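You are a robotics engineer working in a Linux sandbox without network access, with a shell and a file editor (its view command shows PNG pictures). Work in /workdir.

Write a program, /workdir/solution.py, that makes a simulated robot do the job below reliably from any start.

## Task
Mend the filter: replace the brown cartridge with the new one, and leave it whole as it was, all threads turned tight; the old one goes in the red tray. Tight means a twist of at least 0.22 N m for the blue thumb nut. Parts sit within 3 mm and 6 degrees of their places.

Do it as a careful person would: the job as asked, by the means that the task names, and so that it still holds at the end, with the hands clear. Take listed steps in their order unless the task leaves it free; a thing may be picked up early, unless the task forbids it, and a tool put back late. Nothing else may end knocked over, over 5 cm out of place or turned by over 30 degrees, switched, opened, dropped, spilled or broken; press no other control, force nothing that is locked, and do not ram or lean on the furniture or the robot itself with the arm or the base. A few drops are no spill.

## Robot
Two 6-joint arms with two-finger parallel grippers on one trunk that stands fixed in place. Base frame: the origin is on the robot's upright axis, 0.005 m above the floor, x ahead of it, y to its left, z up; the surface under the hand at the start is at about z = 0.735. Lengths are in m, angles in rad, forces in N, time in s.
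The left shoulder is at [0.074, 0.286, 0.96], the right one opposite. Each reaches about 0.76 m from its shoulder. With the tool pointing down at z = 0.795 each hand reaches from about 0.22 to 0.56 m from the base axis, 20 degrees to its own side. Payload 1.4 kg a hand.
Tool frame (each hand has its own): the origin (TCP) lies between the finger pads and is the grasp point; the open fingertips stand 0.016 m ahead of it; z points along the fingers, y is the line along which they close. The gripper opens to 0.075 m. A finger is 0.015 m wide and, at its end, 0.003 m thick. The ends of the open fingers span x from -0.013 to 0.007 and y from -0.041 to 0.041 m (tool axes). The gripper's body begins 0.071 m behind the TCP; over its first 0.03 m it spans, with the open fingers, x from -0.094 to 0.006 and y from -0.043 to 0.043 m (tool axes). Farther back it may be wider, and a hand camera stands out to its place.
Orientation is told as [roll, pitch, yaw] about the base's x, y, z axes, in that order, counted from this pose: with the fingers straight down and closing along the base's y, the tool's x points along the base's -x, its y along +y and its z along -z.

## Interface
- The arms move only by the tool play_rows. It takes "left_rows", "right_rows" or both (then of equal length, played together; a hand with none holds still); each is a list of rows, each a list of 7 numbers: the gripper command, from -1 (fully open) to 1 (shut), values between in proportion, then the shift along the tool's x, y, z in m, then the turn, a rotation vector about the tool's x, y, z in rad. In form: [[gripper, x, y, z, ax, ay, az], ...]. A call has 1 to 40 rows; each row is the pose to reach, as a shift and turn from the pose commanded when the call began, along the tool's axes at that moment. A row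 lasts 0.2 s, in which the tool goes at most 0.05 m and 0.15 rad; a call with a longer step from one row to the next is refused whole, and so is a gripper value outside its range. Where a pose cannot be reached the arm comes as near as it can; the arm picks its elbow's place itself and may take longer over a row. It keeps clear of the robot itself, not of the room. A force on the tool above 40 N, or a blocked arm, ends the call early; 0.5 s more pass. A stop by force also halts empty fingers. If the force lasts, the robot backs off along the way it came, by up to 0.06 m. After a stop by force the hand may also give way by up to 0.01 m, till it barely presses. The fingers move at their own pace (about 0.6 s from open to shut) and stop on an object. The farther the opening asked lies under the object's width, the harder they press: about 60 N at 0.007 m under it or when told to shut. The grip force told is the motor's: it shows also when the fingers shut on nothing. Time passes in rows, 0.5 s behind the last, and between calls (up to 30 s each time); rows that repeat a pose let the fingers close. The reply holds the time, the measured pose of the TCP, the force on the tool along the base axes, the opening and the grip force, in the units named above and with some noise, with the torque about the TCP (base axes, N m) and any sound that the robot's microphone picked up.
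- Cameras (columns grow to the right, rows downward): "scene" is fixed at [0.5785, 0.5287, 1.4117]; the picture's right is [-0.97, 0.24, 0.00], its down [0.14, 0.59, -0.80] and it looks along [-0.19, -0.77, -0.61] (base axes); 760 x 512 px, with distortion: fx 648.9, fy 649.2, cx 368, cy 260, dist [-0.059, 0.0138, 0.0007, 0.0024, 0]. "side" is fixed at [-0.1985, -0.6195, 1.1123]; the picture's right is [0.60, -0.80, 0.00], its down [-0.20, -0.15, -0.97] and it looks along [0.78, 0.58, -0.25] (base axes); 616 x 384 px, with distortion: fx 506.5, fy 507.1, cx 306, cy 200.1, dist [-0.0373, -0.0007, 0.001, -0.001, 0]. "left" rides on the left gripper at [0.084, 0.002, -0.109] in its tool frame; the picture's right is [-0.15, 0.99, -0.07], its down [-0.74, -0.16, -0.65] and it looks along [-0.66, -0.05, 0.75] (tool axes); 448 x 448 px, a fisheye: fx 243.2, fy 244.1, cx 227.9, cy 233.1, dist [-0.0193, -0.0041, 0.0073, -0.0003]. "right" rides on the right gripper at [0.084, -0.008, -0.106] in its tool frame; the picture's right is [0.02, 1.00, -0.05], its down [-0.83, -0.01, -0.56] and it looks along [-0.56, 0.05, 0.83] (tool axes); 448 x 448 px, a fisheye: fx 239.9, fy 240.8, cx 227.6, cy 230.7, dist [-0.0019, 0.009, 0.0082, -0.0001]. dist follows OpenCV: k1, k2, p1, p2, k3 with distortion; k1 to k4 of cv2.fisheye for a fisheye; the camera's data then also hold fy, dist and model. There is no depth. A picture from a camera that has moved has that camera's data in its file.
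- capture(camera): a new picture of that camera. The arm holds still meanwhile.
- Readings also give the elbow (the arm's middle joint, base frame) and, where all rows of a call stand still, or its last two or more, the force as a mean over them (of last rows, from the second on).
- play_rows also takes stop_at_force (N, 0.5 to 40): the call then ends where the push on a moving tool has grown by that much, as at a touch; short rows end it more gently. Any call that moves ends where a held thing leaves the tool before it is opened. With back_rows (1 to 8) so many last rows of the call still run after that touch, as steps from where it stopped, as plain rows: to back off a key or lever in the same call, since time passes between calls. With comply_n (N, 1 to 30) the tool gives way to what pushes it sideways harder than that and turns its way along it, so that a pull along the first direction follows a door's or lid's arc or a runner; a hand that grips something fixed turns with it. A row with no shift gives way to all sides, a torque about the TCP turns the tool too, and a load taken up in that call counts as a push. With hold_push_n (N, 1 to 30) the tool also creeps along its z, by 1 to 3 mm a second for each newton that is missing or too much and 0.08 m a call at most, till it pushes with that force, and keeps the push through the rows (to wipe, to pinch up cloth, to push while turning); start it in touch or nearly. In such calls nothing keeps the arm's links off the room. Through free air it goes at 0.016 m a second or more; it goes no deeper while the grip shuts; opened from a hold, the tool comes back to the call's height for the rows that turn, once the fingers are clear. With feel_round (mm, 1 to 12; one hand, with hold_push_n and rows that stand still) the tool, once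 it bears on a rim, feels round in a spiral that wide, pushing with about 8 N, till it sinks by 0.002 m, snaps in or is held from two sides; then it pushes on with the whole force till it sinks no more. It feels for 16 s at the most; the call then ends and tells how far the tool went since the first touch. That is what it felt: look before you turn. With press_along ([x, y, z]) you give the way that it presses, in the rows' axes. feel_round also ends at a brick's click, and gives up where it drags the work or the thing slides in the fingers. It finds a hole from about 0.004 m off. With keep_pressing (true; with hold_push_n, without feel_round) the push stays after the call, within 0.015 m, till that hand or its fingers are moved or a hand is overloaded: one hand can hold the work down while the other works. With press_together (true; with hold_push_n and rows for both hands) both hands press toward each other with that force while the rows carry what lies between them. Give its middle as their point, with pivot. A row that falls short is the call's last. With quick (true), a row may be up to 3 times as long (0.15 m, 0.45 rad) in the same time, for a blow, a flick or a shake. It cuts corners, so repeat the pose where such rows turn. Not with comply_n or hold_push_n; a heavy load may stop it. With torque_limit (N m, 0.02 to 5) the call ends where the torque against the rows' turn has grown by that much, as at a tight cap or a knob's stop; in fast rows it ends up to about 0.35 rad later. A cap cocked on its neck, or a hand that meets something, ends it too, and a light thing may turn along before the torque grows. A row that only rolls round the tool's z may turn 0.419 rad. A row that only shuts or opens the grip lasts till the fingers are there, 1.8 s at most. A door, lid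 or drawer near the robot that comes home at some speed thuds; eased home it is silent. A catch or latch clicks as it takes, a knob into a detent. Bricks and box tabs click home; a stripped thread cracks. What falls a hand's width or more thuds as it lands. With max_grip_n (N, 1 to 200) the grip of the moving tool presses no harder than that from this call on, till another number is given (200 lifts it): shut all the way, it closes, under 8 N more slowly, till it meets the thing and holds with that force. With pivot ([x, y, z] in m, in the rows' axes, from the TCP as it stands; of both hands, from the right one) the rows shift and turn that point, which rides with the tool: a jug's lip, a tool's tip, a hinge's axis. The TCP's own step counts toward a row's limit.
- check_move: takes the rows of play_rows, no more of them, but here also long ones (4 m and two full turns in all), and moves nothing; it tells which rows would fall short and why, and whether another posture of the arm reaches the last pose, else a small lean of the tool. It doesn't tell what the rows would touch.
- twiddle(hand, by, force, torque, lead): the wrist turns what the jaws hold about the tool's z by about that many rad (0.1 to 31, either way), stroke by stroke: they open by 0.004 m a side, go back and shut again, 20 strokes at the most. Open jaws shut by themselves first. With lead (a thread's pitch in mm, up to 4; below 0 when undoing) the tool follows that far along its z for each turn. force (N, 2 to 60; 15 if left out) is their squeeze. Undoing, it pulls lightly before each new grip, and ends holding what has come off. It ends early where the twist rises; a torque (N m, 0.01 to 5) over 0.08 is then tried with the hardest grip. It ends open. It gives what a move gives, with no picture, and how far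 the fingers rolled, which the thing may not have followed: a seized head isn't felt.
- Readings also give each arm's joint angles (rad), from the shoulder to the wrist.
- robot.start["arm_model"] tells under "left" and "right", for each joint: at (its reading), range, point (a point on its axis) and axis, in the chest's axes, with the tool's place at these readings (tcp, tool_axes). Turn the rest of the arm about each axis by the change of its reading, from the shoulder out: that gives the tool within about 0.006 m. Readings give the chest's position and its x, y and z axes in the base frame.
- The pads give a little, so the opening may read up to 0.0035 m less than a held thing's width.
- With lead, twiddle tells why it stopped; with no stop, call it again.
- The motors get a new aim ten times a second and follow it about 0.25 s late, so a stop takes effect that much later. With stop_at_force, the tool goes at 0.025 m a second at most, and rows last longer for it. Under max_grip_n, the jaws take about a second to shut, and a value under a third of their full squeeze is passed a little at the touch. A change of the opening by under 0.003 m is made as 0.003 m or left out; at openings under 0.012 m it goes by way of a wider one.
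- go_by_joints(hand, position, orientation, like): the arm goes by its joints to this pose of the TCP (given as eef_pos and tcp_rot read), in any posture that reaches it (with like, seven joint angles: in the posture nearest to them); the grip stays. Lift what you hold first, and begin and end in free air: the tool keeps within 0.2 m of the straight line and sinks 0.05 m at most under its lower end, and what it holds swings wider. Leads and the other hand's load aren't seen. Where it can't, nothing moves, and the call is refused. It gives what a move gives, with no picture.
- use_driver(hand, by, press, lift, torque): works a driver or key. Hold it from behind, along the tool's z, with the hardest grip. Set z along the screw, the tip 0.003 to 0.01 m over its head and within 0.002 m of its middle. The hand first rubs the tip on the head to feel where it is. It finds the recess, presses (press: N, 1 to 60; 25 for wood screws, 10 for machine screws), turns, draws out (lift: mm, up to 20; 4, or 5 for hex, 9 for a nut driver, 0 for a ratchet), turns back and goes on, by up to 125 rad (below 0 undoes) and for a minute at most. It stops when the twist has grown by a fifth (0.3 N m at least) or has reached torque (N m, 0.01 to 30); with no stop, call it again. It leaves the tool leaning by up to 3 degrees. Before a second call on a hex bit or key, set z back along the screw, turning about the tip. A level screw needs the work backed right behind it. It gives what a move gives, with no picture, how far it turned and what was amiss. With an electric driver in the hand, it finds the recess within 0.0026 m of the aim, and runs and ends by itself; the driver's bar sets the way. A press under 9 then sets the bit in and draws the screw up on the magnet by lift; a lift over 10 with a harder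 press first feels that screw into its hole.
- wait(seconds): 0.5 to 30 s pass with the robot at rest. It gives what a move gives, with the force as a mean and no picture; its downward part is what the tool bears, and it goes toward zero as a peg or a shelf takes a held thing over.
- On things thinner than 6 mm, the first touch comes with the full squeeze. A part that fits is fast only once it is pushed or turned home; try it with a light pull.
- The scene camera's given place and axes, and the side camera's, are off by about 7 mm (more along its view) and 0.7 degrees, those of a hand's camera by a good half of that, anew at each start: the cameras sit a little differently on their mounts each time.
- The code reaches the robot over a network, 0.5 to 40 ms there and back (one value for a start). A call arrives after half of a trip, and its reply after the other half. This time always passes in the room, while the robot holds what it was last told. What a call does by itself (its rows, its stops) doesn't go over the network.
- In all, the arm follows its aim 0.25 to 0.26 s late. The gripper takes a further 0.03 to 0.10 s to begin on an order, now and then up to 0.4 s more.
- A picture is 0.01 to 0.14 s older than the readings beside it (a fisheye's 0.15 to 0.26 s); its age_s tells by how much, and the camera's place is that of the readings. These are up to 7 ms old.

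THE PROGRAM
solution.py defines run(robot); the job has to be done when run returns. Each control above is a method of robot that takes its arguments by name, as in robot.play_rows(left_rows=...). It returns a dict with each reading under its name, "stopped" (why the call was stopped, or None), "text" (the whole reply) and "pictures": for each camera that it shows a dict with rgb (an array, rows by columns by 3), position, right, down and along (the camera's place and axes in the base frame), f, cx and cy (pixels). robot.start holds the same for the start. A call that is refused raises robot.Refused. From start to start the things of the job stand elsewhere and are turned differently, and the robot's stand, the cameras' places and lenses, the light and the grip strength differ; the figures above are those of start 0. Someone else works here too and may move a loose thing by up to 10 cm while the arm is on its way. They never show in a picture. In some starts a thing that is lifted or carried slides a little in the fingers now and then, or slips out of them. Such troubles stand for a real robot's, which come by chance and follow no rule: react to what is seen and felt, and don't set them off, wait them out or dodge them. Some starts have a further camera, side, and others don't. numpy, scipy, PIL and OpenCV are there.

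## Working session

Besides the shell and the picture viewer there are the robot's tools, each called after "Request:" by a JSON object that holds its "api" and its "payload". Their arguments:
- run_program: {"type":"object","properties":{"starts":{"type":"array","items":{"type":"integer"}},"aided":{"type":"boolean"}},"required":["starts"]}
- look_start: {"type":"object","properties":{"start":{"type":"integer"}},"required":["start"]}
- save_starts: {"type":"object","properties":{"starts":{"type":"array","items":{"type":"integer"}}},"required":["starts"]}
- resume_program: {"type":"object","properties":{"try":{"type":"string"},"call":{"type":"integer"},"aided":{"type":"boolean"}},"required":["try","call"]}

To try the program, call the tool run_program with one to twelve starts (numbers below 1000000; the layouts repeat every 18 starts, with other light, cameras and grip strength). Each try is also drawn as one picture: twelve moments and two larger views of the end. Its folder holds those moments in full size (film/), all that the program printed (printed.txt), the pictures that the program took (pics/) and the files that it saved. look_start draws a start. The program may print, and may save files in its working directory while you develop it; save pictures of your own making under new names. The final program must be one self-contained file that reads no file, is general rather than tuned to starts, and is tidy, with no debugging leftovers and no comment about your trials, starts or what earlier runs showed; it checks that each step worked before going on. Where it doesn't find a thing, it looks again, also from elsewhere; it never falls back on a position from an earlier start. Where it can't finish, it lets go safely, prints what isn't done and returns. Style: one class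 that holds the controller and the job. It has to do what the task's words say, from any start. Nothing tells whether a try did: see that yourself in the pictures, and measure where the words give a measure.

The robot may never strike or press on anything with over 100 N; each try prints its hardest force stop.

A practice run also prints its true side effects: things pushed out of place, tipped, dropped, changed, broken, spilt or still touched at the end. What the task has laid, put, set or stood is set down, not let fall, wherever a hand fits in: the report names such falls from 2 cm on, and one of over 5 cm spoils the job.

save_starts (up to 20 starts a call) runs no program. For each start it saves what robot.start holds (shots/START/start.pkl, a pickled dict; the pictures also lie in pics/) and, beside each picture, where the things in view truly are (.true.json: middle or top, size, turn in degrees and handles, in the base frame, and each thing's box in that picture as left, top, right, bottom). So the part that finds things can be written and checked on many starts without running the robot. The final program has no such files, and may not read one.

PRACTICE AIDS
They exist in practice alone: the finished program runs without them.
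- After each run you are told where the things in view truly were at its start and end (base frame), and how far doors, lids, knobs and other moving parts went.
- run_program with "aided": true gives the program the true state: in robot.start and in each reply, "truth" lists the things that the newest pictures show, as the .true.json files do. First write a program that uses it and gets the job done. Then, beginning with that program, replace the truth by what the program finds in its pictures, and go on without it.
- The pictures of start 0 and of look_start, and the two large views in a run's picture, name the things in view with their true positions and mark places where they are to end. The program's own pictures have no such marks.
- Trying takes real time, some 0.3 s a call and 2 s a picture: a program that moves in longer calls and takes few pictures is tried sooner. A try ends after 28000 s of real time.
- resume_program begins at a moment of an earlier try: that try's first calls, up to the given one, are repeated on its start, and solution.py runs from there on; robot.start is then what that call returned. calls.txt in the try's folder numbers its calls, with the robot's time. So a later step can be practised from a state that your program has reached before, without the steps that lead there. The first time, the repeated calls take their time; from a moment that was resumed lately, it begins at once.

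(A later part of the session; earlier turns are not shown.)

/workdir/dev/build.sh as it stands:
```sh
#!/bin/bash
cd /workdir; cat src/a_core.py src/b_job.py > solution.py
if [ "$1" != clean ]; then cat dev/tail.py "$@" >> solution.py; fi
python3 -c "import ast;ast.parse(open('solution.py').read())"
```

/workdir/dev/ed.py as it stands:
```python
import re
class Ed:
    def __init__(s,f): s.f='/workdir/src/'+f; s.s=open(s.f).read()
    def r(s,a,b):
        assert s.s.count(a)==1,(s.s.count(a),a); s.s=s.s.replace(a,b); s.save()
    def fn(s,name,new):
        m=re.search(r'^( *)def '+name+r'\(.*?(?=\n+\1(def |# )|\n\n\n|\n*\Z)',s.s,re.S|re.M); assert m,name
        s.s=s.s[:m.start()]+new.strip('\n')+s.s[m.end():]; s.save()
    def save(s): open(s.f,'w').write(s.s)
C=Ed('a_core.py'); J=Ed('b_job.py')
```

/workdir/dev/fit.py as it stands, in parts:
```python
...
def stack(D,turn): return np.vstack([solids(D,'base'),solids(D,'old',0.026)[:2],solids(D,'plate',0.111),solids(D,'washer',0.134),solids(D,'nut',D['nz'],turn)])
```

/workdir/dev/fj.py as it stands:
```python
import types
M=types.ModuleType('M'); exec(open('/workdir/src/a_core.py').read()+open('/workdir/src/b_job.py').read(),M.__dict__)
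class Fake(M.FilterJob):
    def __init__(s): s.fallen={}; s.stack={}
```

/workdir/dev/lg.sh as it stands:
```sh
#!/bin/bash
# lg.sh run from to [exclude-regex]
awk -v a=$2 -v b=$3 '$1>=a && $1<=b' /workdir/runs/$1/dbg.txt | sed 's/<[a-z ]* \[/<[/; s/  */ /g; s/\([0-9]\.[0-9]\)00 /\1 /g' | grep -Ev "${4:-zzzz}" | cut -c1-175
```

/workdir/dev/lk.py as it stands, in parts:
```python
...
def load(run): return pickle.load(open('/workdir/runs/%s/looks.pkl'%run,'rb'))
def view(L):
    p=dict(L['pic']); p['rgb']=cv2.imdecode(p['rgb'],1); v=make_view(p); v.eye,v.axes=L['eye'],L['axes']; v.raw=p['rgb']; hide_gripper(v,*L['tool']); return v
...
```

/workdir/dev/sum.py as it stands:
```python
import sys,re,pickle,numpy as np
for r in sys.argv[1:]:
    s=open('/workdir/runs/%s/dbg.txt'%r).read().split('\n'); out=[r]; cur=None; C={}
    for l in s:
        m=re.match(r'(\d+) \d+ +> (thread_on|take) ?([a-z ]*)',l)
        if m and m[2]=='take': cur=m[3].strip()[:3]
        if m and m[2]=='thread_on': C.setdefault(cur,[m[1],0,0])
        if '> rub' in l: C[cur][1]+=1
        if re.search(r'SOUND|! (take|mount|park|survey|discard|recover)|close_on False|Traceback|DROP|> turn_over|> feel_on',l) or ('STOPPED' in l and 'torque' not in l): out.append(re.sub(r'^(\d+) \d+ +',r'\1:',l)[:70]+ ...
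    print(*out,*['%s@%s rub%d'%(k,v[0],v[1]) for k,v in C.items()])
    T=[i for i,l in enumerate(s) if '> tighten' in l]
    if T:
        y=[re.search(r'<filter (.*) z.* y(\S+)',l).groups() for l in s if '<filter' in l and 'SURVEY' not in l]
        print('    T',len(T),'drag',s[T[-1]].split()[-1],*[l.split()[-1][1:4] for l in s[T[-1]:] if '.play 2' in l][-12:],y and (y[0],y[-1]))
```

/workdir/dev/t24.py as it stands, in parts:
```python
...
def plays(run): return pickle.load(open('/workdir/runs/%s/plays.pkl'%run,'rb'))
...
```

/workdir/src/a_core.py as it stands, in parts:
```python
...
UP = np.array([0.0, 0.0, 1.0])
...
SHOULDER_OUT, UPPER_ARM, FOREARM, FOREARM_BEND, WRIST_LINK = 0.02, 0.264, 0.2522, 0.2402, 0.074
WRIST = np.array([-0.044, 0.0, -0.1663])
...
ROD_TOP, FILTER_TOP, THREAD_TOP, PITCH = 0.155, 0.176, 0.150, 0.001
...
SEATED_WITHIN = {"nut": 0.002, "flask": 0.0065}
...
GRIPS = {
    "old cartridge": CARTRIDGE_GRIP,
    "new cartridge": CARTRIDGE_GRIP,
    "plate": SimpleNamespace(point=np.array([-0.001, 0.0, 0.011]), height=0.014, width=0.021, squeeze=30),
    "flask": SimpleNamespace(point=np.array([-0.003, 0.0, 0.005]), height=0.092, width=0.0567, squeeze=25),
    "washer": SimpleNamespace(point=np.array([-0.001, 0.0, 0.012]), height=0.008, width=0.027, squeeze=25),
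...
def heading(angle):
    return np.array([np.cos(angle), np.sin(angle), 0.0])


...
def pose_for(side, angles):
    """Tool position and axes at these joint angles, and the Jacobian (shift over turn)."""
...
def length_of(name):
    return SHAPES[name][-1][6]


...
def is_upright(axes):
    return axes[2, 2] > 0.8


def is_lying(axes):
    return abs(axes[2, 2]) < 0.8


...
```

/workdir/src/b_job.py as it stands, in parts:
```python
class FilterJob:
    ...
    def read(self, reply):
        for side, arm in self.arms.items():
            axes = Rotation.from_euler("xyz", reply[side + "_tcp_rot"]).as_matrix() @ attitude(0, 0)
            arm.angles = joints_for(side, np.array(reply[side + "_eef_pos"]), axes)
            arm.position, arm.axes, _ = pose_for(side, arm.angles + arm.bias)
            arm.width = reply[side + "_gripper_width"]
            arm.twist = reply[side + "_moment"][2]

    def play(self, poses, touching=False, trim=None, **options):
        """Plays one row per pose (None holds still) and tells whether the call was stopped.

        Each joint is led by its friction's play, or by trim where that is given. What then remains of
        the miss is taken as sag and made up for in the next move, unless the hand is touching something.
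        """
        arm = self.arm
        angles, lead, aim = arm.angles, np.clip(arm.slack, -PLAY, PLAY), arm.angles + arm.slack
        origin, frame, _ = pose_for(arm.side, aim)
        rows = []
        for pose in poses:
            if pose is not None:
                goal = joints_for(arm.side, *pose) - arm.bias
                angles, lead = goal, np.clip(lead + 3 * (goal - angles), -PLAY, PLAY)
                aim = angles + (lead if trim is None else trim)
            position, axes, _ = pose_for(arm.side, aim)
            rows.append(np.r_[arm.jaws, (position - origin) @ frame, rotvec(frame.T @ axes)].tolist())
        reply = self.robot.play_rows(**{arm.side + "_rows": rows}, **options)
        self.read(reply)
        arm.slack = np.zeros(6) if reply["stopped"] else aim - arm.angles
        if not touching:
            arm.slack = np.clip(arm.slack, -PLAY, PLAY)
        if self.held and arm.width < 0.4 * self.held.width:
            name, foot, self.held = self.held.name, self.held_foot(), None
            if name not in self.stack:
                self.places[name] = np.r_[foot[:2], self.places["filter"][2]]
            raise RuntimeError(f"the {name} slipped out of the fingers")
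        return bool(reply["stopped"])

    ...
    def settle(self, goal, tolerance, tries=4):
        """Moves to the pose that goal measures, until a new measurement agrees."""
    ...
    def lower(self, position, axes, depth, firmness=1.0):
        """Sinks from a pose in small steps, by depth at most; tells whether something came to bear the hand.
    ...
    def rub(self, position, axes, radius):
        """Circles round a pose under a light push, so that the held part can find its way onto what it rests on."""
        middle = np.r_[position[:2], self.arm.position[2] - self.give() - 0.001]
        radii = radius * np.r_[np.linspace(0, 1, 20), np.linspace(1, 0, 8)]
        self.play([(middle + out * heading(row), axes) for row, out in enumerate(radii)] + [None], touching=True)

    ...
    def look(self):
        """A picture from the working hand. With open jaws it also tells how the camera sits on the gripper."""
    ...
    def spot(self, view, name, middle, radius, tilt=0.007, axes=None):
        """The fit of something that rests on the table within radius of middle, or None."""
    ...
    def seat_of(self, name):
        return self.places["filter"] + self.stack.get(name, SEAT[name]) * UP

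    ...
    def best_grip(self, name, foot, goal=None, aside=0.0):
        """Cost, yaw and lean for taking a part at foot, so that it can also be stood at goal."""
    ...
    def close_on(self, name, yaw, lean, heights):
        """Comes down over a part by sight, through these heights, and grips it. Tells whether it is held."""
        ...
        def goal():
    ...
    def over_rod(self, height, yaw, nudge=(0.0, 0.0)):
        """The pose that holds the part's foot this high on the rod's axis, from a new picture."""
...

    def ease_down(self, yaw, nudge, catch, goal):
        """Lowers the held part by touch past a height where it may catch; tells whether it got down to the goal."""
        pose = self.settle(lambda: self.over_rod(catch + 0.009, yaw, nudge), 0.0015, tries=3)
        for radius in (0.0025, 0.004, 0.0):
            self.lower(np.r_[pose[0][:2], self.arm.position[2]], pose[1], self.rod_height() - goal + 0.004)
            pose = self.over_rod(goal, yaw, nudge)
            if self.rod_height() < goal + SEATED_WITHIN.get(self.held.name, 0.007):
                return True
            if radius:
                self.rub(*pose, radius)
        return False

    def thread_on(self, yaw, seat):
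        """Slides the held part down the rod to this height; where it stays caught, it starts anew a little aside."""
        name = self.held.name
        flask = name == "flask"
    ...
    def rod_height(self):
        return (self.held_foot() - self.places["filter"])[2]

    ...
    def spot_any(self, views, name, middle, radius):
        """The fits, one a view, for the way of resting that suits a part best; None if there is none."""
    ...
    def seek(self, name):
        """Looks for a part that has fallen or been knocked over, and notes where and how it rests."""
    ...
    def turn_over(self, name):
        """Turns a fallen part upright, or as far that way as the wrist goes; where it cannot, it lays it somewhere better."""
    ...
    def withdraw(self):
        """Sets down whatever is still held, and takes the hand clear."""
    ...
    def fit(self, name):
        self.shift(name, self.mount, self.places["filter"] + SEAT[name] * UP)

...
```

```bash
cd /workdir && cp -r src src_v032; python3 dev/sum.py 032_start{212..223} 2>&1 | sed 's/[0-9]*:> feel_on_rod flask(fla);//; s/RuntimeError//g; s/ rub0//g' | cut -c1-520; for s in 215 217; do n=$(grep -E "STOPPED" runs/032_start$s/dbg.txt | grep -v torque | grep -v "left the tool" | head -1 | cut -d' ' -f1); dev/lg.sh 032_start$s $((n-9)) $((n+1)) 'set_jaws|best_grip' | cut -c1-150; echo; done
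```

```text
032_start212  new@475 rub1 pla@540 fla@603 was@728 nut@785
    T 1 drag 2.500 .25 .26 .32 .35 .41 .35 .37 .30 .26 .29 .33 .00 []
032_start213 448:< close_on False(pla);  new@406 pla@462 fla@522 was@635 nut@688 rub1
    T 1 drag 2.500 .24 .35 .32 .40 .33 .39 .39 .36 .38 .42 .37 0.0 []
032_start214  new@303 pla@357 fla@422 rub2 was@534 nut@587 rub1
    T 1 drag 2.500 .26 .26 .25 .28 .31 .36 .39 .37 .24 .25 .27 .00 []
032_start215 372:< close_on False(pla); 376:< close_on False(pla); 383:STOPPED stopped in row 5 (left hand): the force on the tool passed(pla); 384:! take ('the arm met something on its way')(pla);  652:! mount ('the nut has slid in the fingers')(nut); new@321 pla@411 fla@479 rub1 was@589 nut@646
    T 2 drag 3.000 .37 .33 .38 .39 .36 .35 .42 .43 .43 .44 .40 0.0 []
032_start216  671:< close_on False(was); new@422 pla@475 rub1 fla@546 was@690 rub1 nut@746
    T 2 drag 3.000 .30 .38 .34 .43 .48 .53 0.0 []
032_start217 421:< close_on False(fla);  680:STOPPED stopped in row 6 (left hand): the held thing left the tool(nut); 680:! take ('the nut slipped out of the fingers')(nut); 689:> turn_over nut(nut); 703:STOPPED stopped in row 3 (left hand): the force on the tool passed(nut); 704:! recover ('the arm met something on its way')(nut); 742:! mount ('the nut has slid in the fingers')(nut); new@316 pla@369 fla@440 rub4 was@631 nut@731
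    T 1 drag 2.500 .25 .30 .38 .29 .31 .35 .34 .39 .40 .33 .44 0.0 []
032_start218  new@352 pla@407 fla@470 was@584 nut@634
    T 1 drag 2.500 .25 .25 .20 .16 .16 .25 .26 .33 .48 .41 .43 .00 []
032_start219  new@362 pla@419 rub3 fla@525 was@643 nut@689
    T 2 drag 3.000 .26 .37 .41 .44 .48 .48 0.0 []
032_start220  new@320 pla@383 rub2 fla@453 was@567 nut@617 rub3
    T 2 drag 3.000 .15 .28 .38 .47 .56 0.0 []
032_start221  new@368 pla@422 rub1 fla@489 rub1 was@619 nut@671 rub2
    T 2 drag 3.000 .21 .29 .26 .18 .12 .22 .44 .45 .47 0.0 []
032_start222 472:< close_on False(fla);  new@360 pla@416 fla@491 was@603 nut@649 rub2
    T 2 drag 3.000 .21 .34 .43 .45 .49 0.0 []
032_start223  new@378 pla@434 rub2 fla@543 rub4 was@719 rub2 nut@777
    T 2 drag 3.000 .18 .34 .38 .40 .49 .49 0.0 []
374 456 .play 4 [269.6 469.2 939.6] w 39.0 F [-2.0, -2.0, 0.4] Mz 0.030
375 459 .play 11 [269.5 470.6 798.1] w 39.0 F [0.3, -0.1, 0.6] Mz -0.020
375 459 > close_on plate 1.030 0.087 (0.022 0.008 0.000)
376 459 spot plate None 
376 459 spot plate p=[208.5 532.3 725.7] q=1.0 s=0.966 tilt[0.0 0.4] 
376 459 < close_on False
377 461 .play 7 [270.7 470.1 935.9] w 39.0 F [-0.7, -1.4, -1.2] Mz 0.010
378 464 .play 9 [207.7 532.4 938.8] w 39.0 F [-0.2, -1.5, -0.8] Mz 0.000
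379 466 .play 11 [208.3 532.7 797.9] w 39.0 F [-0.4, -0.6, 1.5] Mz 0.000
379 466 > close_on plate 1.351 -0.087 (0.022 0.008 0.000)
380 466 spot plate p=[210.2 529.5 726.2] q=1.0 s=1.0 tilt[0.2 0.1] 
381 468 .play 5 [213.2 534.9 793.3] w 38.8 F [-4.8, -4.8, 21.7] Mz 0.090
382 468 spot plate p=[210.8 530.9 724.5] q=1.0 s=0.998 tilt[0.1 0.2] 
383 470 STOPPED stopped in row 5 (left hand): the force on the tool passed its limit at 46 N (the readings are from after the stop); the commanded pos
383 470 .play 6 [216.9 533.4 791.8] w 39.0 F [0.0, 0.6, 0.0] Mz -0.010
384 471 .play 5 [216.3 534.8 791.2] w 39.0 F [0.0, 0.1, 0.0] Mz -0.010
384 471 ! close_on RuntimeError('the arm met something on its way')
384 471 ! take RuntimeError('the arm met something on its way')
384 471 > recover plate

694 764 .play 11 [319.0 221.0 1065.4] w 51.7 F [0.0, 1.2, 0.6] Mz -0.040
695 764 spot nut p=[271.1 232.5 761.4] q=1.0 s=0.999 tilt[0.1 -0.1] 
696 766 .play 11 [270.8 238.7 947.6] w 51.7 F [0.5, 0.1, 0.2] Mz 0.040
697 768 .play 7 [271.9 238.0 827.9] w 51.7 F [-0.5, -0.2, 0.6] Mz 0.000
698 770 .play 6 [271.3 235.7 797.1] w 51.7 F [-1.2, -1.1, -0.3] Mz 0.040
699 770 spot nut None 
700 772 .play 5 [268.7 235.5 777.6] w 51.7 F [-0.2, 0.4, 0.9] Mz 0.000
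701 772 spot nut None 
702 773 .play 4 [270.1 235.3 767.9] w 51.5 F [-4.4, 0.7, 10.6] Mz 0.040
703 774 STOPPED stopped in row 3 (left hand): the force on the tool passed its limit at 47 N (the readings are from after the stop); the commanded pos
703 774 .play 4 [265.3 234.5 766.0] w 51.7 F [-1.1, 1.6, 0.2] Mz -0.010
704 776 .play 5 [268.1 234.4 766.5] w 51.7 F [-0.5, 0.6, 1.6] Mz -0.020
704 776 ! close_on RuntimeError('the arm met something on its way')
704 776 ! turn_over RuntimeError('the arm met something on its way')
704 776 ! recover RuntimeError('the arm met something on its way')
704 776 > recover nut
```

```bash
cd /workdir && dev/lg.sh 032_start215 364 400 'set_jaws|> best_grip|\.play' | cut -c1-110;  grep -E "> stand" runs/032_start215/dbg.txt | head -5| sed 's/  */ /g'; dev/lg.sh 032_start217 668 730 'set_jaws|> best_grip|\.play|close_on nut' | cut -c1-110; python3 dev/lk.py 032_start215 4 0.9 - 372 376 380 382; cp pics/o.png pics/a.png; python3 dev/lk.py 032_start217 4 0.9 - 688 692 699 701; python3 -c "
import cv2,numpy as np
cv2.imwrite('pics/o.png',np.vstack([cv2.imread('pics/a.png'),cv2.imread('pics/o.png')]))"
```

```text
365 444 spot plate None 
367 445 spot plate None 
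369 446 spot plate None 
372 452 < close_on False
372 452 < best_grip (0.120 1.030 0.087)
375 459 > close_on plate 1.030 0.087 (0.022 0.008 0.000)
376 459 spot plate None 
376 459 spot plate p=[208.5 532.3 725.7] q=1.0 s=0.966 tilt[0.0 0.4] 
376 459 < close_on False
376 459 < best_grip (8.423 1.351 -0.087)
379 466 > close_on plate 1.351 -0.087 (0.022 0.008 0.000)
380 466 spot plate p=[210.2 529.5 726.2] q=1.0 s=1.0 tilt[0.2 0.1] 
382 468 spot plate p=[210.8 530.9 724.5] q=1.0 s=0.998 tilt[0.1 0.2] 
383 470 STOPPED stopped in row 5 (left hand): the force on the tool passed its limit at 46 N (the readings are
384 471 ! close_on RuntimeError('the arm met something on its way')
384 471 ! take RuntimeError('the arm met something on its way')
384 471 > recover plate
386 474 > seek plate
389 478 > spot_any . plate [210.2 529.5 726.7] 0.160
389 478 < spot_any p=[215.7 535.9 717.6] q=1.0 s=0.977 tilt[0.1 0.1]
393 483 > spot_any . plate [215.8 535.9 726.7] 0.025
393 483 < spot_any p=[216.4 534.0 720.0] q=1.0 s=0.999 tilt[0.1 0.0] p=[211.7 534.7 722.0] q=1.0 s=0.993 tilt[
393 483 SEEK plate [216.4 534.0 720.0] [0.0 0.0 100.0] 
393 483 > take plate [431.9 447.4 837.7]
393 483 < best_grip (4.250 1.505 0.087)
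395 488 > close_on plate 1.505 0.087 (0.022 0.008 0.000)
396 488 spot plate p=[209.6 532.3 725.8] q=1.0 s=0.994 tilt[0.1 0.4] 
398 490 spot plate p=[209.0 532.4 727.0] q=1.0 s=0.989 tilt[0.0 0.5] 
400 491 spot plate p=[209.2 532.0 727.3] q=1.0 s=0.933 tilt[0.1 0.4] 
4 8 > stand_by
161 208 > stand [313.9 537.7 725.9] 0.752
191 244 > stand [343.9 617.7 725.9] 1.016
226 287 > stand [263.9 637.7 725.9] 1.202
257 324 > stand [273.9 467.7 725.9] 1.014
669 724 spot nut p=[325.8 71.4 733.0] q=0.939 s=0.563 tilt[-0.0 0.2] 
671 725 spot nut p=[325.8 71.3 733.2] q=0.873 s=0.544 tilt[-0.0 0.1] 
673 726 spot nut p=[324.6 70.3 733.9] q=0.922 s=0.567 tilt[-0.1 0.3] 
675 728 spot nut p=[325.1 69.2 733.4] q=0.932 s=0.576 tilt[-0.3 0.1] 
677 729 spot nut p=[324.9 69.6 733.5] q=0.907 s=0.553 tilt[-0.2 0.3] 
678 731 < close_on True
678 731 > lift
680 735 STOPPED stopped in row 6 (left hand): the held thing left the tool; the commanded pose is now the meas
680 735 ! lift RuntimeError('the nut slipped out of the fingers')
680 735 ! take RuntimeError('the nut slipped out of the fingers')
680 735 > recover nut
682 738 > seek nut
685 743 > spot_any . nut [323.1 71.1 733.1] 0.160
685 743 < spot_any p=[271.6 230.4 759.8] q=1.0 s=0.906 tilt[0.0 0.0]
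689 750 > spot_any . nut [271.6 230.4 733.1] 0.025
689 750 < spot_any p=[266.7 228.3 760.1] q=0.896 s=0.947 tilt[-0.0 0.0] p=[271.1 236.1 763.0] q=0.904 s=0.945 
689 750 SEEK nut [271.1 236.1 763.0] [0.1 -0.1 -100.0] 
689 750 > turn_over nut
692 758 spot nut None 
692 758 spot nut None 
695 764 spot nut p=[271.1 232.5 761.4] q=1.0 s=0.999 tilt[0.1 -0.1] 
699 770 spot nut None 
701 772 spot nut None 
703 774 STOPPED stopped in row 3 (left hand): the force on the tool passed its limit at 47 N (the readings are
704 776 ! close_on RuntimeError('the arm met something on its way')
704 776 ! turn_over RuntimeError('the arm met something on its way')
704 776 ! recover RuntimeError('the arm met something on its way')
704 776 > recover nut
706 778 > seek nut
709 784 > spot_any . nut [271.1 232.5 733.1] 0.160
709 784 < spot_any p=[269.7 233.1 726.2] q=1.0 s=0.960 tilt[-0.1 0.0]
713 791 > spot_any . nut [269.6 233.1 733.1] 0.025
713 791 < spot_any p=[266.4 231.5 726.0] q=0.880 s=0.968 tilt[0.0 0.0] p=[270.6 235.3 726.5] q=1.0 s=0.970 til
713 791 SEEK nut [270.6 235.3 726.5] [0.0 0.0 100.0] 
713 791 > take nut [366.4 217.7 877.1]
713 791 < best_grip (2.889 -0.996 0.611)
716 800 spot nut p=[265.6 230.6 734.4] q=0.949 s=0.756 tilt[-0.2 0.4] 
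718 801 spot nut p=[264.4 230.8 735.0] q=0.891 s=0.920 tilt[-0.1 0.3] 
720 803 spot nut p=[264.1 229.4 735.2] q=0.894 s=0.845 tilt[-0.2 0.3] 
722 804 spot nut p=[263.3 229.5 735.6] q=0.864 s=0.835 tilt[-0.1 0.3] 
724 806 spot nut p=[263.5 229.9 735.5] q=0.858 s=0.788 tilt[-0.1 0.2] 
726 807 spot nut p=[263.4 230.0 736.2] q=0.841 s=0.843 tilt[-0.1 0.2] 
728 810 < close_on True
728 810 > lift
```

View /workdir/pics/o.png

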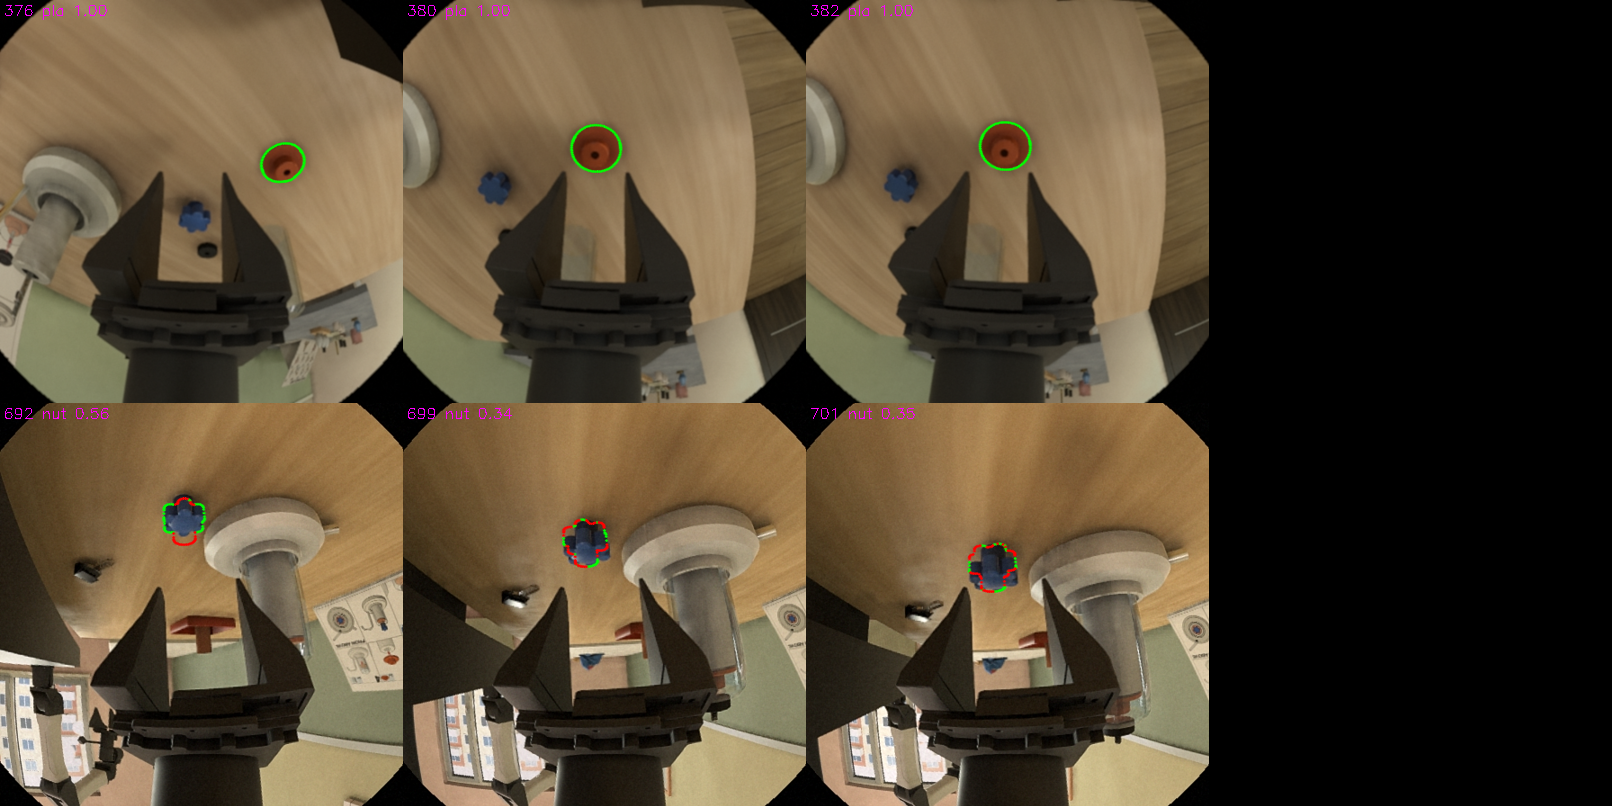

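View /workdir/runs/032_start215/film.png

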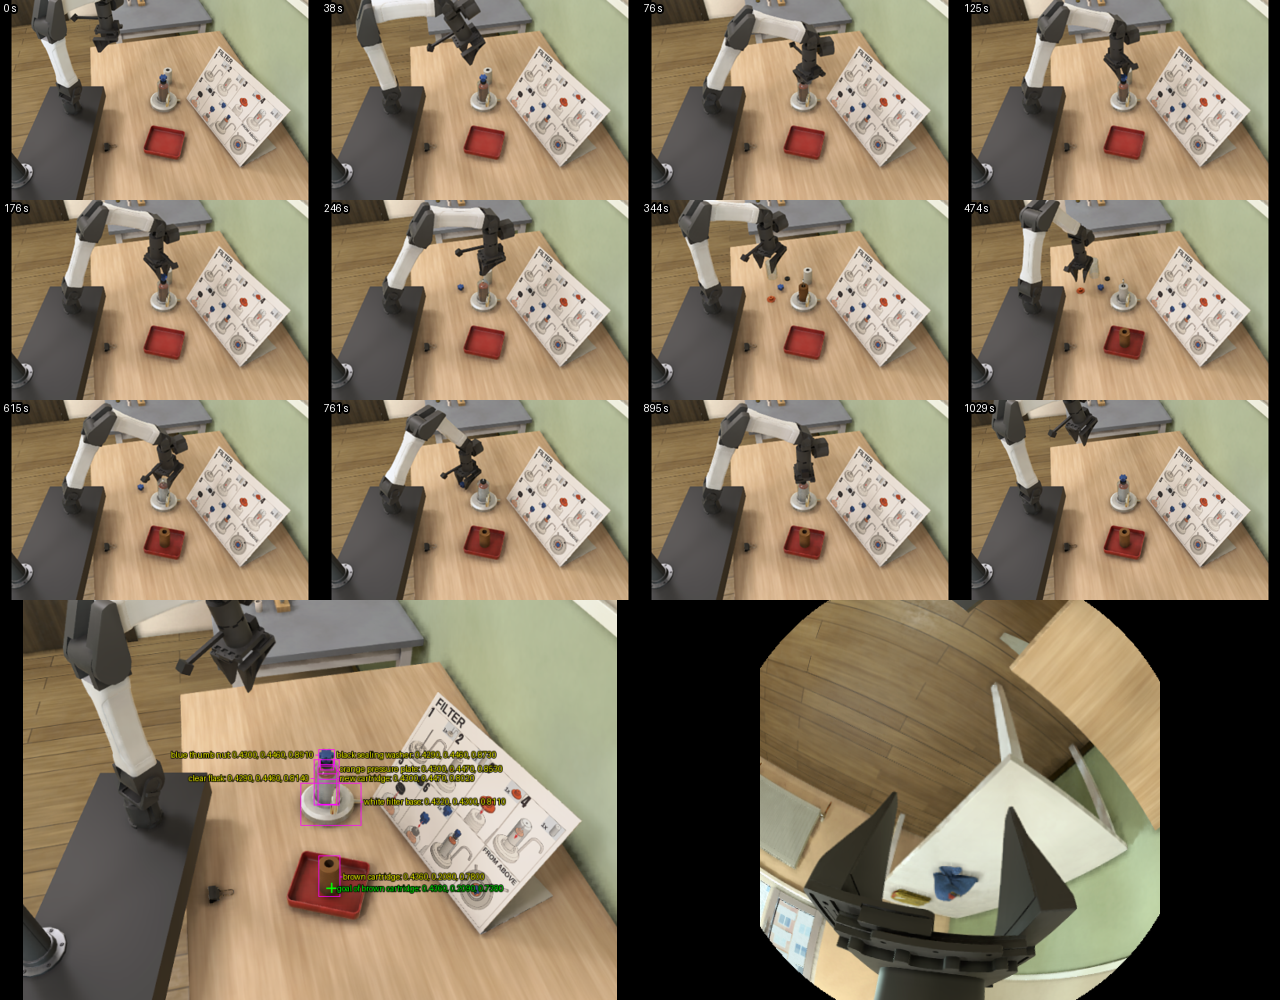

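```bash
cd /workdir && cat > solution.py <<'E'
import cv2
def run(robot):
    r=robot.start
    print({k:r[k] for k in r if k.startswith('left') })
    for c in ('scene','side'):
        try: cv2.imwrite(c+'_x.png',robot.capture(camera=c)['pictures'][c]['rgb'][...,::-1])
        except Exception as e: print(str(e)[:50])
E
```

```text
(no output)
```

Request:
{"api": "resume_program", "payload": {"try": "032_start215", "call": 381}}

```text
start 215: the program ran to its end; ended at 468 s after 2 calls; force stops 0; side effects: wr filter flask is still touched; picture: runs/033_start215/film.png
truly, at the start (base frame, m): white filter base middle [0.433, 0.431, 0.811], turned -129.0 degrees; new cartridge middle [0.45, 0.591, 0.776], turned 88.0 degrees; orange pressure plate middle [0.43, 0.447, 0.853], turned -129.0 degrees; clear flask middle [0.43, 0.447, 0.814], turned -129.0 degrees; black sealing washer middle [0.43, 0.447, 0.873], turned -129.0 degrees; blue thumb nut middle [0.43, 0.447, 0.891], turned 2.0 degrees; brown cartridge middle [0.43, 0.447, 0.802], turned -129.0 degrees; scrap top [0.436, 0.209, 0.738], turned -103.0 degrees; binder clip middle [0.211, 0.193, 0.742], turned -77.0 degrees
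truly, at the end (base frame, m): white filter base middle [0.433, 0.431, 0.811], turned -129.0 degrees; new cartridge middle [0.43, 0.447, 0.802], turned 103.0 degrees; orange pressure plate middle [0.211, 0.527, 0.742], turned -90.0 degrees; clear flask middle [0.262, 0.634, 0.788], turned -111.0 degrees; black sealing washer middle [0.342, 0.615, 0.739], turned -91.0 degrees; blue thumb nut middle [0.314, 0.537, 0.747], turned -77.0 degrees; brown cartridge middle [0.436, 0.208, 0.78], turned 166.0 degrees; scrap top [0.436, 0.209, 0.738], turned -103.0 degrees; binder clip middle [0.211, 0.193, 0.742], turned -77.0 degrees; red tray middle [0.436, 0.209, 0.748], turned -103.0 degrees
{'left_eef_pos': [0.2134, 0.5389, 0.795], 'left_tcp_rot': [0.003, 0.045, 1.412], 'left_force': [-5.2, -5.1, 20.7], 'left_moment': [1.92, -1.13, 0.08], 'left_gripper_width': 0.0388, 'left_finger_force': 0.0, 'left_joint angles': [-1.061, 0.476, 0.0, 2.028, 0.679, 1.559, 0.351], 'left_elbow': [0.129, 0.4229, 1.1939], "left joints allow a turn about the tool's z of": [2.443, -1.745]}
```

```bash
cd /workdir && ls runs/033_start215 runs/033_start215/pics | head -20; cat > dev/t32.py <<'E'
import json,glob,pickle
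from lk import *
c=json.load(open(sorted(glob.glob('/workdir/runs/033_start215/pics/*scene*.json'))[-1]))
A=np.array([c['right'],c['down'],c['along']]).T; K=np.array([[c['f'],0,c['cx']],[0,c.get('fy',c['f']),c['cy']],[0,0,1]])
for p in ((205,773),(23,773),(135,998),(145,812)):
    q=(np.array(p,float)-[23,600])*c['cx']*0+ (np.array(p,float)-[23,600])*512/400
    n=cv2.undistortPoints(q[None,None],K,np.array(c['dist']))[0,0]; r=A@np.r_[n,1]
    print(p,[(np.array(c['position'])+r*(z-c['position'][2])/r[2]).round(3) for z in (0.86,0.89)])
for P in pickle.load(open('/workdir/runs/032_start217/plays.pkl','rb')):
    if P[0] in (700,702,703):
        a=P[4]; pos,ax,J=pose_for('left',a); w=pos+ax@WRIST; pitch=a[1:4].sum()
        print(P[0],np.degrees(a).round(1),'lag',np.degrees(P[3][-1]-a).round(2),'wrist',w.round(3),'hub',(w-WRIST_LINK*(np.sin(pitch)*heading(a[0])+np.cos(pitch)*UP)).round(3),'cam',(pos+ax@[.09,0,-.11]).round(3))
E
cd dev; python3 t32.py
```

```text
runs/033_start215:
calls.txt
film
film.png
pics
printed.txt
scene_x.png
side_x.png
solution.py

runs/033_start215/pics:
426_scene.json
426_scene.png
427_side.json
427_side.png
(205, 773) [array([0.151, 0.435, 0.86 ]), array([0.163, 0.403, 0.89 ])]
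(23, 773) [array([-0.266,  0.436,  0.86 ]), array([-0.24 ,  0.404,  0.89 ])]
(135, 998) [array([ 0.131, -0.078,  0.86 ]), array([ 0.142, -0.09 ,  0.89 ])]
(145, 812) [array([0.046, 0.316, 0.86 ]), array([0.061, 0.29 , 0.89 ])]
700 [ -3.3   2.7 158.1   2.6 -29.8 -60.4] lag [-0.23  0.15  0.38 -0.52  0.39  0.48] wrist [0.251 0.289 0.941] hub [0.23  0.29  1.012] cam [0.222 0.364 0.82 ]
702 [ -3.3   6.  158.6  -1.3 -29.8 -60.5] lag [-0.23  1.09  0.73 -1.63  0.44  0.49] wrist [0.252 0.289 0.931] hub [0.23  0.29  1.002] cam [0.223 0.364 0.81 ]
703 [ -2.    6.7 159.3  -2.1 -31.7 -59.7] lag [-1.48  4.57  0.58 -5.58  2.33 -0.25] wrist [0.249 0.293 0.928] hub [0.228 0.294 0.999] cam [0.216 0.363 0.805]
```

```bash
cd /workdir && PYTHONPATH=dev python3 - <<'E'
from ed import *
C.r('''WRIST = np.array([-0.044, 0.0, -0.1663])
''','''WRIST = np.array([-0.044, 0.0, -0.1663])
STAND_CORNER = np.array([0.165, 0.43])
''')
C.r('np.interp(z, [-0.06, -0.035, -0.017, 0.016], [-0.088, -0.048, -0.03, -0.006])','np.interp(z, [-0.05, -0.035, -0.017, 0.016], [-0.09, -0.05, -0.03, -0.006])')
J.r('hand[:, 0].min() - 0.165)','(abs(hand[:, :2]) - STAND_CORNER).max(axis=1).min())')
J.r('''                    choices.append((sum(fit.merit - 5 * abs(fit.position - middle - foot)[2] for fit in fits), fits))
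''','''                    afloat = sum(abs(fit.position - middle - foot)[2] for fit in fits)
                    choices.append((sum(fit.merit for fit in fits) - 5 * afloat * (name == "plate"), fits))
''')
J.r('''        if not self.close_on(name, yaw, lean, (0.045, 0.025, 0.012, 0.0)):
            return
''','''        if not is_lying(part.axes):
            upright = self.spot(self.look(), name, part.position - length_of(name) * UP, 0.02, axes=np.eye(3))
            if upright and upright.quality > 0.8:
                self.places[name], self.fallen = upright.position, {}
                return
        if not self.close_on(name, yaw, lean, (0.045, 0.025, 0.012, 0.0)):
            return
''')
J.r('''            self.seek(name)
            if not self.fallen:
                return
            self.turn_over(name)
''','''            self.seek(name)
            if self.fallen:
                self.turn_over(name)
            if not self.fallen:
                return
''')
E
cat > dev/t33.py <<'E'
from lk import *
from fj import Fake
import re,glob
job=Fake()
for d in glob.glob('/workdir/runs/0[23]*/dbg.txt'):
    s=open(d).read(); run=d.split('/')[-2]
    for m in re.finditer(r'(\d+) \d+ +SEEK nut \[(\S+) (\S+) (\S+)\] \[\S+ \S+ (-100.0|-9\d\.\d)\](.*)',s):
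        try: L=[L for L in load(run) if L['n']>int(m[1])][0]
        except Exception as e: continue
        job.places=L['places']; f=job.spot(view(L),'nut',np.array([float(m[i]) for i in (2,3,4)])/1e3-0.0255*UP,0.02,axes=np.eye(3)); print(run,m[1],m[6][-8:],f and f.quality)
Ls={L['n']:L for L in load('032_start217')}; job.places=Ls[687]['places']
f=job.spot_any([view(Ls[n]) for n in (687,689)],'nut',np.array([.2716,.2304,.7331]),0.025); print([(x.axes[2,2].round(1),round(x.merit,2)) for x in f])
S=pickle.load(open('/workdir/runs/032_start215/states.pkl','rb')); vars(job).update(pickle.loads(S[max(k for k in S if k<=393)]))
print(job.best_grip('plate',np.array([.2085,.5323,.7257]),job.seat_of('plate')))
E
cd dev; python3 t33.py; cd ..; dev/lg.sh 032_start223 543 690 'set_jaws|best_grip|\.play|spot filter|lower|watch|0.171|0.129|0.060' | cut -c1-80;  dev/lg.sh 032_start217 440 600 'set_jaws|best_grip|\.play|spot filter|lower|watch|0.171|0.129|0.060' | cut -c1-80
```

```text
032_start217 689   0.896551724137931
022_start32 775 .0 t180> None
022_start32 797 .0 t180> None
022_start32 819 .0 t180> None
022_start32 839 .0 t180> None
022_start35 919 55.0 t1> None
022_start35 929 .0 t180> None
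021_start24 871 .0 t180> 0.8271604938271605
021_start24 910 .0 t180> None
021_start24 936 .0 t180> None
021_start24 974 4.0 t63> None
021_start24 988 4.0 t63> None
021_start24 1000 4.0 t63> None
021_start24 1012 4.0 t63> None
021_start24 1026 4.0 t63> None
021_start24 1038 4.0 t63> None
021_start24 1050 4.0 t63> None
021_start24 1064 4.0 t63> None
021_start24 1078 4.0 t63> None
021_start24 1092 4.0 t63> None
021_start24 1104 4.0 t63> None
021_start24 1118 4.0 t63> None
021_start24 1130 4.0 t63> None
021_start24 1178 4.0 t63> None
021_start24 1190 4.0 t63> None
021_start24 1202 4.0 t63> None
021_start24 1216 4.0 t63> None
021_start24 1228 4.0 t63> None
021_start24 1240 4.0 t63> None
[(np.float64(-1.0), np.float64(1.84)), (np.float64(-1.0), np.float64(1.87))]
(np.float64(0.2508996938995747), np.float64(0.12934395719560532), np.float64(0.08726646259971647))
543 599 > mount
543 599 > thread_on -0.4 0.026
549 607 > ease_down -0.4 [0.0 0.0] 0.120 0.100
575 625 over_rod 0.1 err [1.1 -0.5 0.3] foot [2.3 -0.6 100.4] 
575 625 < ease_down True
575 625 > ease_down -0.4 [0.0 0.0] 0.051 0.026
588 634 over_rod 0.026 err [0.1 0.2 29.6] foot [0.6 0.3 55.6] 
588 634 > rub [514.4 358.5 839.2] M 0.003
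595 644 over_rod 0.026 err [0.1 0.3 22.5] foot [0.6 0.5 48.5] 
595 644 > rub [514.1 358.2 839.7] M 0.004
602 654 over_rod 0.026 err [0.5 0.8 14.5] foot [1.1 0.8 40.6] 
602 654 < ease_down False
602 654 > lift
605 660 sight plate p=[523.1 357.0 825.7] q=0.925 r=-0.002 tilt[0.2 -0.0] 
609 664 > ease_down -0.4 [-3.0 0.0] 0.120 0.100
637 683 over_rod 0.1 err [1.8 1.2 -7.7] foot [0.4 2.8 92.3] 
637 683 < ease_down True
637 683 > ease_down -0.4 [-3.0 0.0] 0.051 0.026
653 694 over_rod 0.026 err [0.9 -0.0 24.8] foot [-1.1 1.4 50.9] 
653 694 > rub [512.3 358.4 839.0] M 0.003
662 706 over_rod 0.026 err [2.9 -0.3 11.6] foot [1.4 1.2 37.6] 
662 706 > rub [511.2 358.7 839.9] M 0.004
668 715 over_rod 0.026 err [3.3 -0.6 5.2] foot [1.9 0.8 31.2] 
668 715 < ease_down True
668 715 > let_go
671 719 > feel_on_rod flask
440 513 > mount
440 513 > thread_on -0.258 0.026
446 522 > ease_down -0.258 [0.0 0.0] 0.120 0.100
470 538 over_rod 0.1 err [0.3 0.3 -10.1] foot [1.0 0.4 89.9] 
470 538 < ease_down True
470 538 > ease_down -0.258 [0.0 0.0] 0.051 0.026
483 547 over_rod 0.026 err [0.1 -0.3 23.6] foot [1.0 -0.1 49.6] 
483 547 > rub [363.7 220.8 855.3] M 0.003
487 555 over_rod 0.026 err [1.2 0.9 23.4] foot [2.1 0.7 49.4] 
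487 555 > rub [363.6 220.0 855.5] M 0.004
492 563 over_rod 0.026 err [3.7 -1.0 21.3] foot [5.5 -1.2 47.4] 
492 563 < ease_down False
492 563 > lift
495 570 sight plate p=[366.9 218.5 842.3] q=0.942 r=-0.0 tilt[0.1 -0.0] 
501 575 > ease_down -0.258 [-3.0 0.0] 0.120 0.100
516 585 over_rod 0.1 err [-0.3 0.8 11.6] foot [-2.0 1.8 111.6] 
516 585 > rub [362.1 220.9 929.0] M 0.003
520 593 over_rod 0.1 err [-0.5 0.3 11.5] foot [-2.0 1.6 111.5] 
520 593 > rub [362.1 220.6 929.0] M 0.004
525 602 over_rod 0.1 err [-0.6 0.1 11.5] foot [-1.8 1.3 111.5] 
525 602 < ease_down False
525 602 > lift
528 606 sight plate p=[367.5 218.3 842.7] q=0.940 r=-0.0 tilt[0.1 -0.0] 
534 612 > ease_down -0.258 [3.0 0.0] 0.120 0.100
561 631 over_rod 0.1 err [-0.9 0.9 -11.3] foot [2.9 -0.2 88.7] 
561 631 < ease_down True
561 631 > ease_down -0.258 [3.0 0.0] 0.051 0.026
584 646 over_rod 0.026 err [2.2 -1.0 2.9] foot [6.3 -2.4 28.9] 
584 646 < ease_down True
584 646 > let_go
587 650 > feel_on_rod flask
```

```bash
cd /workdir && PYTHONPATH=dev python3 - <<'E'
from ed import *
J.fn('ease_down','''    def ease_down(self, yaw, nudge, catch, goal):
        """Lowers the held part by touch past a height where it may catch; tells whether it got down to the goal."""
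        pose = self.settle(lambda: self.over_rod(catch + 0.009, yaw, nudge), 0.0015, tries=3)
        stuck_at, radii = np.inf, []
        while True:
            self.lower(np.r_[pose[0][:2], self.arm.position[2]], pose[1], self.rod_height() - goal + 0.004)
            pose = self.over_rod(goal, yaw, nudge)
            if self.rod_height() < goal + SEATED_WITHIN.get(self.held.name, 0.007):
                return True
            if self.rod_height() < stuck_at - 0.004:
                stuck_at, radii = self.rod_height(), [0.0025, 0.004]
            if not radii:
                return False
            self.rub(*pose, radii.pop(0))
''')
J.r('''            upright = self.spot(self.look(), name, part.position - length_of(name) * UP, 0.02, axes=np.eye(3))
            if upright and upright.quality > 0.8:
                self.places[name], self.fallen = upright.position, {}
''','''            from_aside = self.spot_any([self.look()], name, part.position - length_of(name) * UP, 0.02)
            if from_aside and is_upright(from_aside[0].axes):
                self.places[name], self.fallen = from_aside[0].position, {}
''')
s=open('dev/t33.py').read().replace("f=job.spot(view(L),'nut',np.array([float(m[i]) for i in (2,3,4)])/1e3-0.0255*UP,0.02,axes=np.eye(3)); print(run,m[1],m[6][-8:],f and f.quality)","f=job.spot_any([view(L)],'nut',np.array([float(m[i]) for i in (2,3,4)])/1e3-0.0255*UP,0.02); print(run[-3:],m[1],m[6][-5:],f and f[0].axes[2,2].round(1),end='; ')")
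open('dev/t33.py','w').write(s)
E
cd dev; python3 t33.py; cd ..; dev/build.sh clean; python3 -m pyflakes solution.py 2>&1 | head; awk '{ if (length($0)>135) print NR": "length($0) }' solution.py; grep -nE "open\(|truth|pickle|print" solution.py; tail -5 solution.py
```

```text
217 689   1.0; t32 775 t180> -1.0; t32 797 t180> -1.0; t32 819 t180> -1.0; t32 839 t180> -1.0; t35 919 0 t1> None; t35 929 t180> -1.0; t24 871 t180> -1.0; t24 910 t180> -1.0; t24 936 t180> -1.0; t24 974  t63> 0.5; t24 988  t63> 0.5; t24 1000  t63> 0.5; t24 1012  t63> 0.5; t24 1026  t63> 0.5; t24 1038  t63> 0.5; t24 1050  t63> 0.5; t24 1064  t63> 0.5; t24 1078  t63> 0.5; t24 1092  t63> 0.5; t24 1104  t63> 0.5; t24 1118  t63> 0.5; t24 1130  t63> 0.5; t24 1178  t63> 0.5; t24 1190  t63> 0.5; t24 1202  t63> 0.5; t24 1216  t63> 0.5; t24 1228  t63> 0.5; t24 1240  t63> 0.5; [(np.float64(-1.0), np.float64(1.84)), (np.float64(-1.0), np.float64(1.87))]
(np.float64(0.2508996938995747), np.float64(0.12934395719560532), np.float64(0.08726646259971647))
python3.13: No module named pyflakes
829: 139
992: 138
1411:                print(f"Trying again, because {trouble}.")
1446:            print("The filter is mended and the old cartridge is in the tray.")
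1448:            print(f"Stopped, because {trouble}. Not done: " + "; ".join(label for label, _ in steps) + ".")
        self.withdraw()


def run(robot):
    FilterJob(robot).run()
```

```bash
cd /workdir && PYTHONPATH=dev python3 - <<'E'
from ed import *
J.r('''for label, _ in steps) + ".")
        self.withdraw()''','''for label, _ in steps) + ".")
        finally:
            self.withdraw()''')
J.r('''        for index, (swing, out) in enumerate(((0.6, 0.33), (0, 0.33), (-0.6, 0.33), (-0.4, 0.48), (0.4, 0.48), (1.0, 0.36), (-1.0, 0.36))):
''','''        lookouts = (0.6, 0.33), (0, 0.33), (-0.6, 0.33), (-0.4, 0.48), (0.4, 0.48), (1.0, 0.36), (-1.0, 0.36)
        for index, (swing, out) in enumerate(lookouts):
''')
J.r('''            clear = max(0.045, self.places["filter"][2] + ROD_TOP + 0.025 - foot[2] - GRIPS[name].height) if name in self.stack else 0.045
''','''            clear = max(0.045, ROD_TOP + 0.025 - self.stack[name] - GRIPS[name].height) if name in self.stack else 0.045
''')
E
dev/build.sh clean; python3 -c "import solution"; rm -rf __pycache__; md5sum solution.py
```

```text
ea6d123c5022112872c514d58feb29ee  solution.py
```

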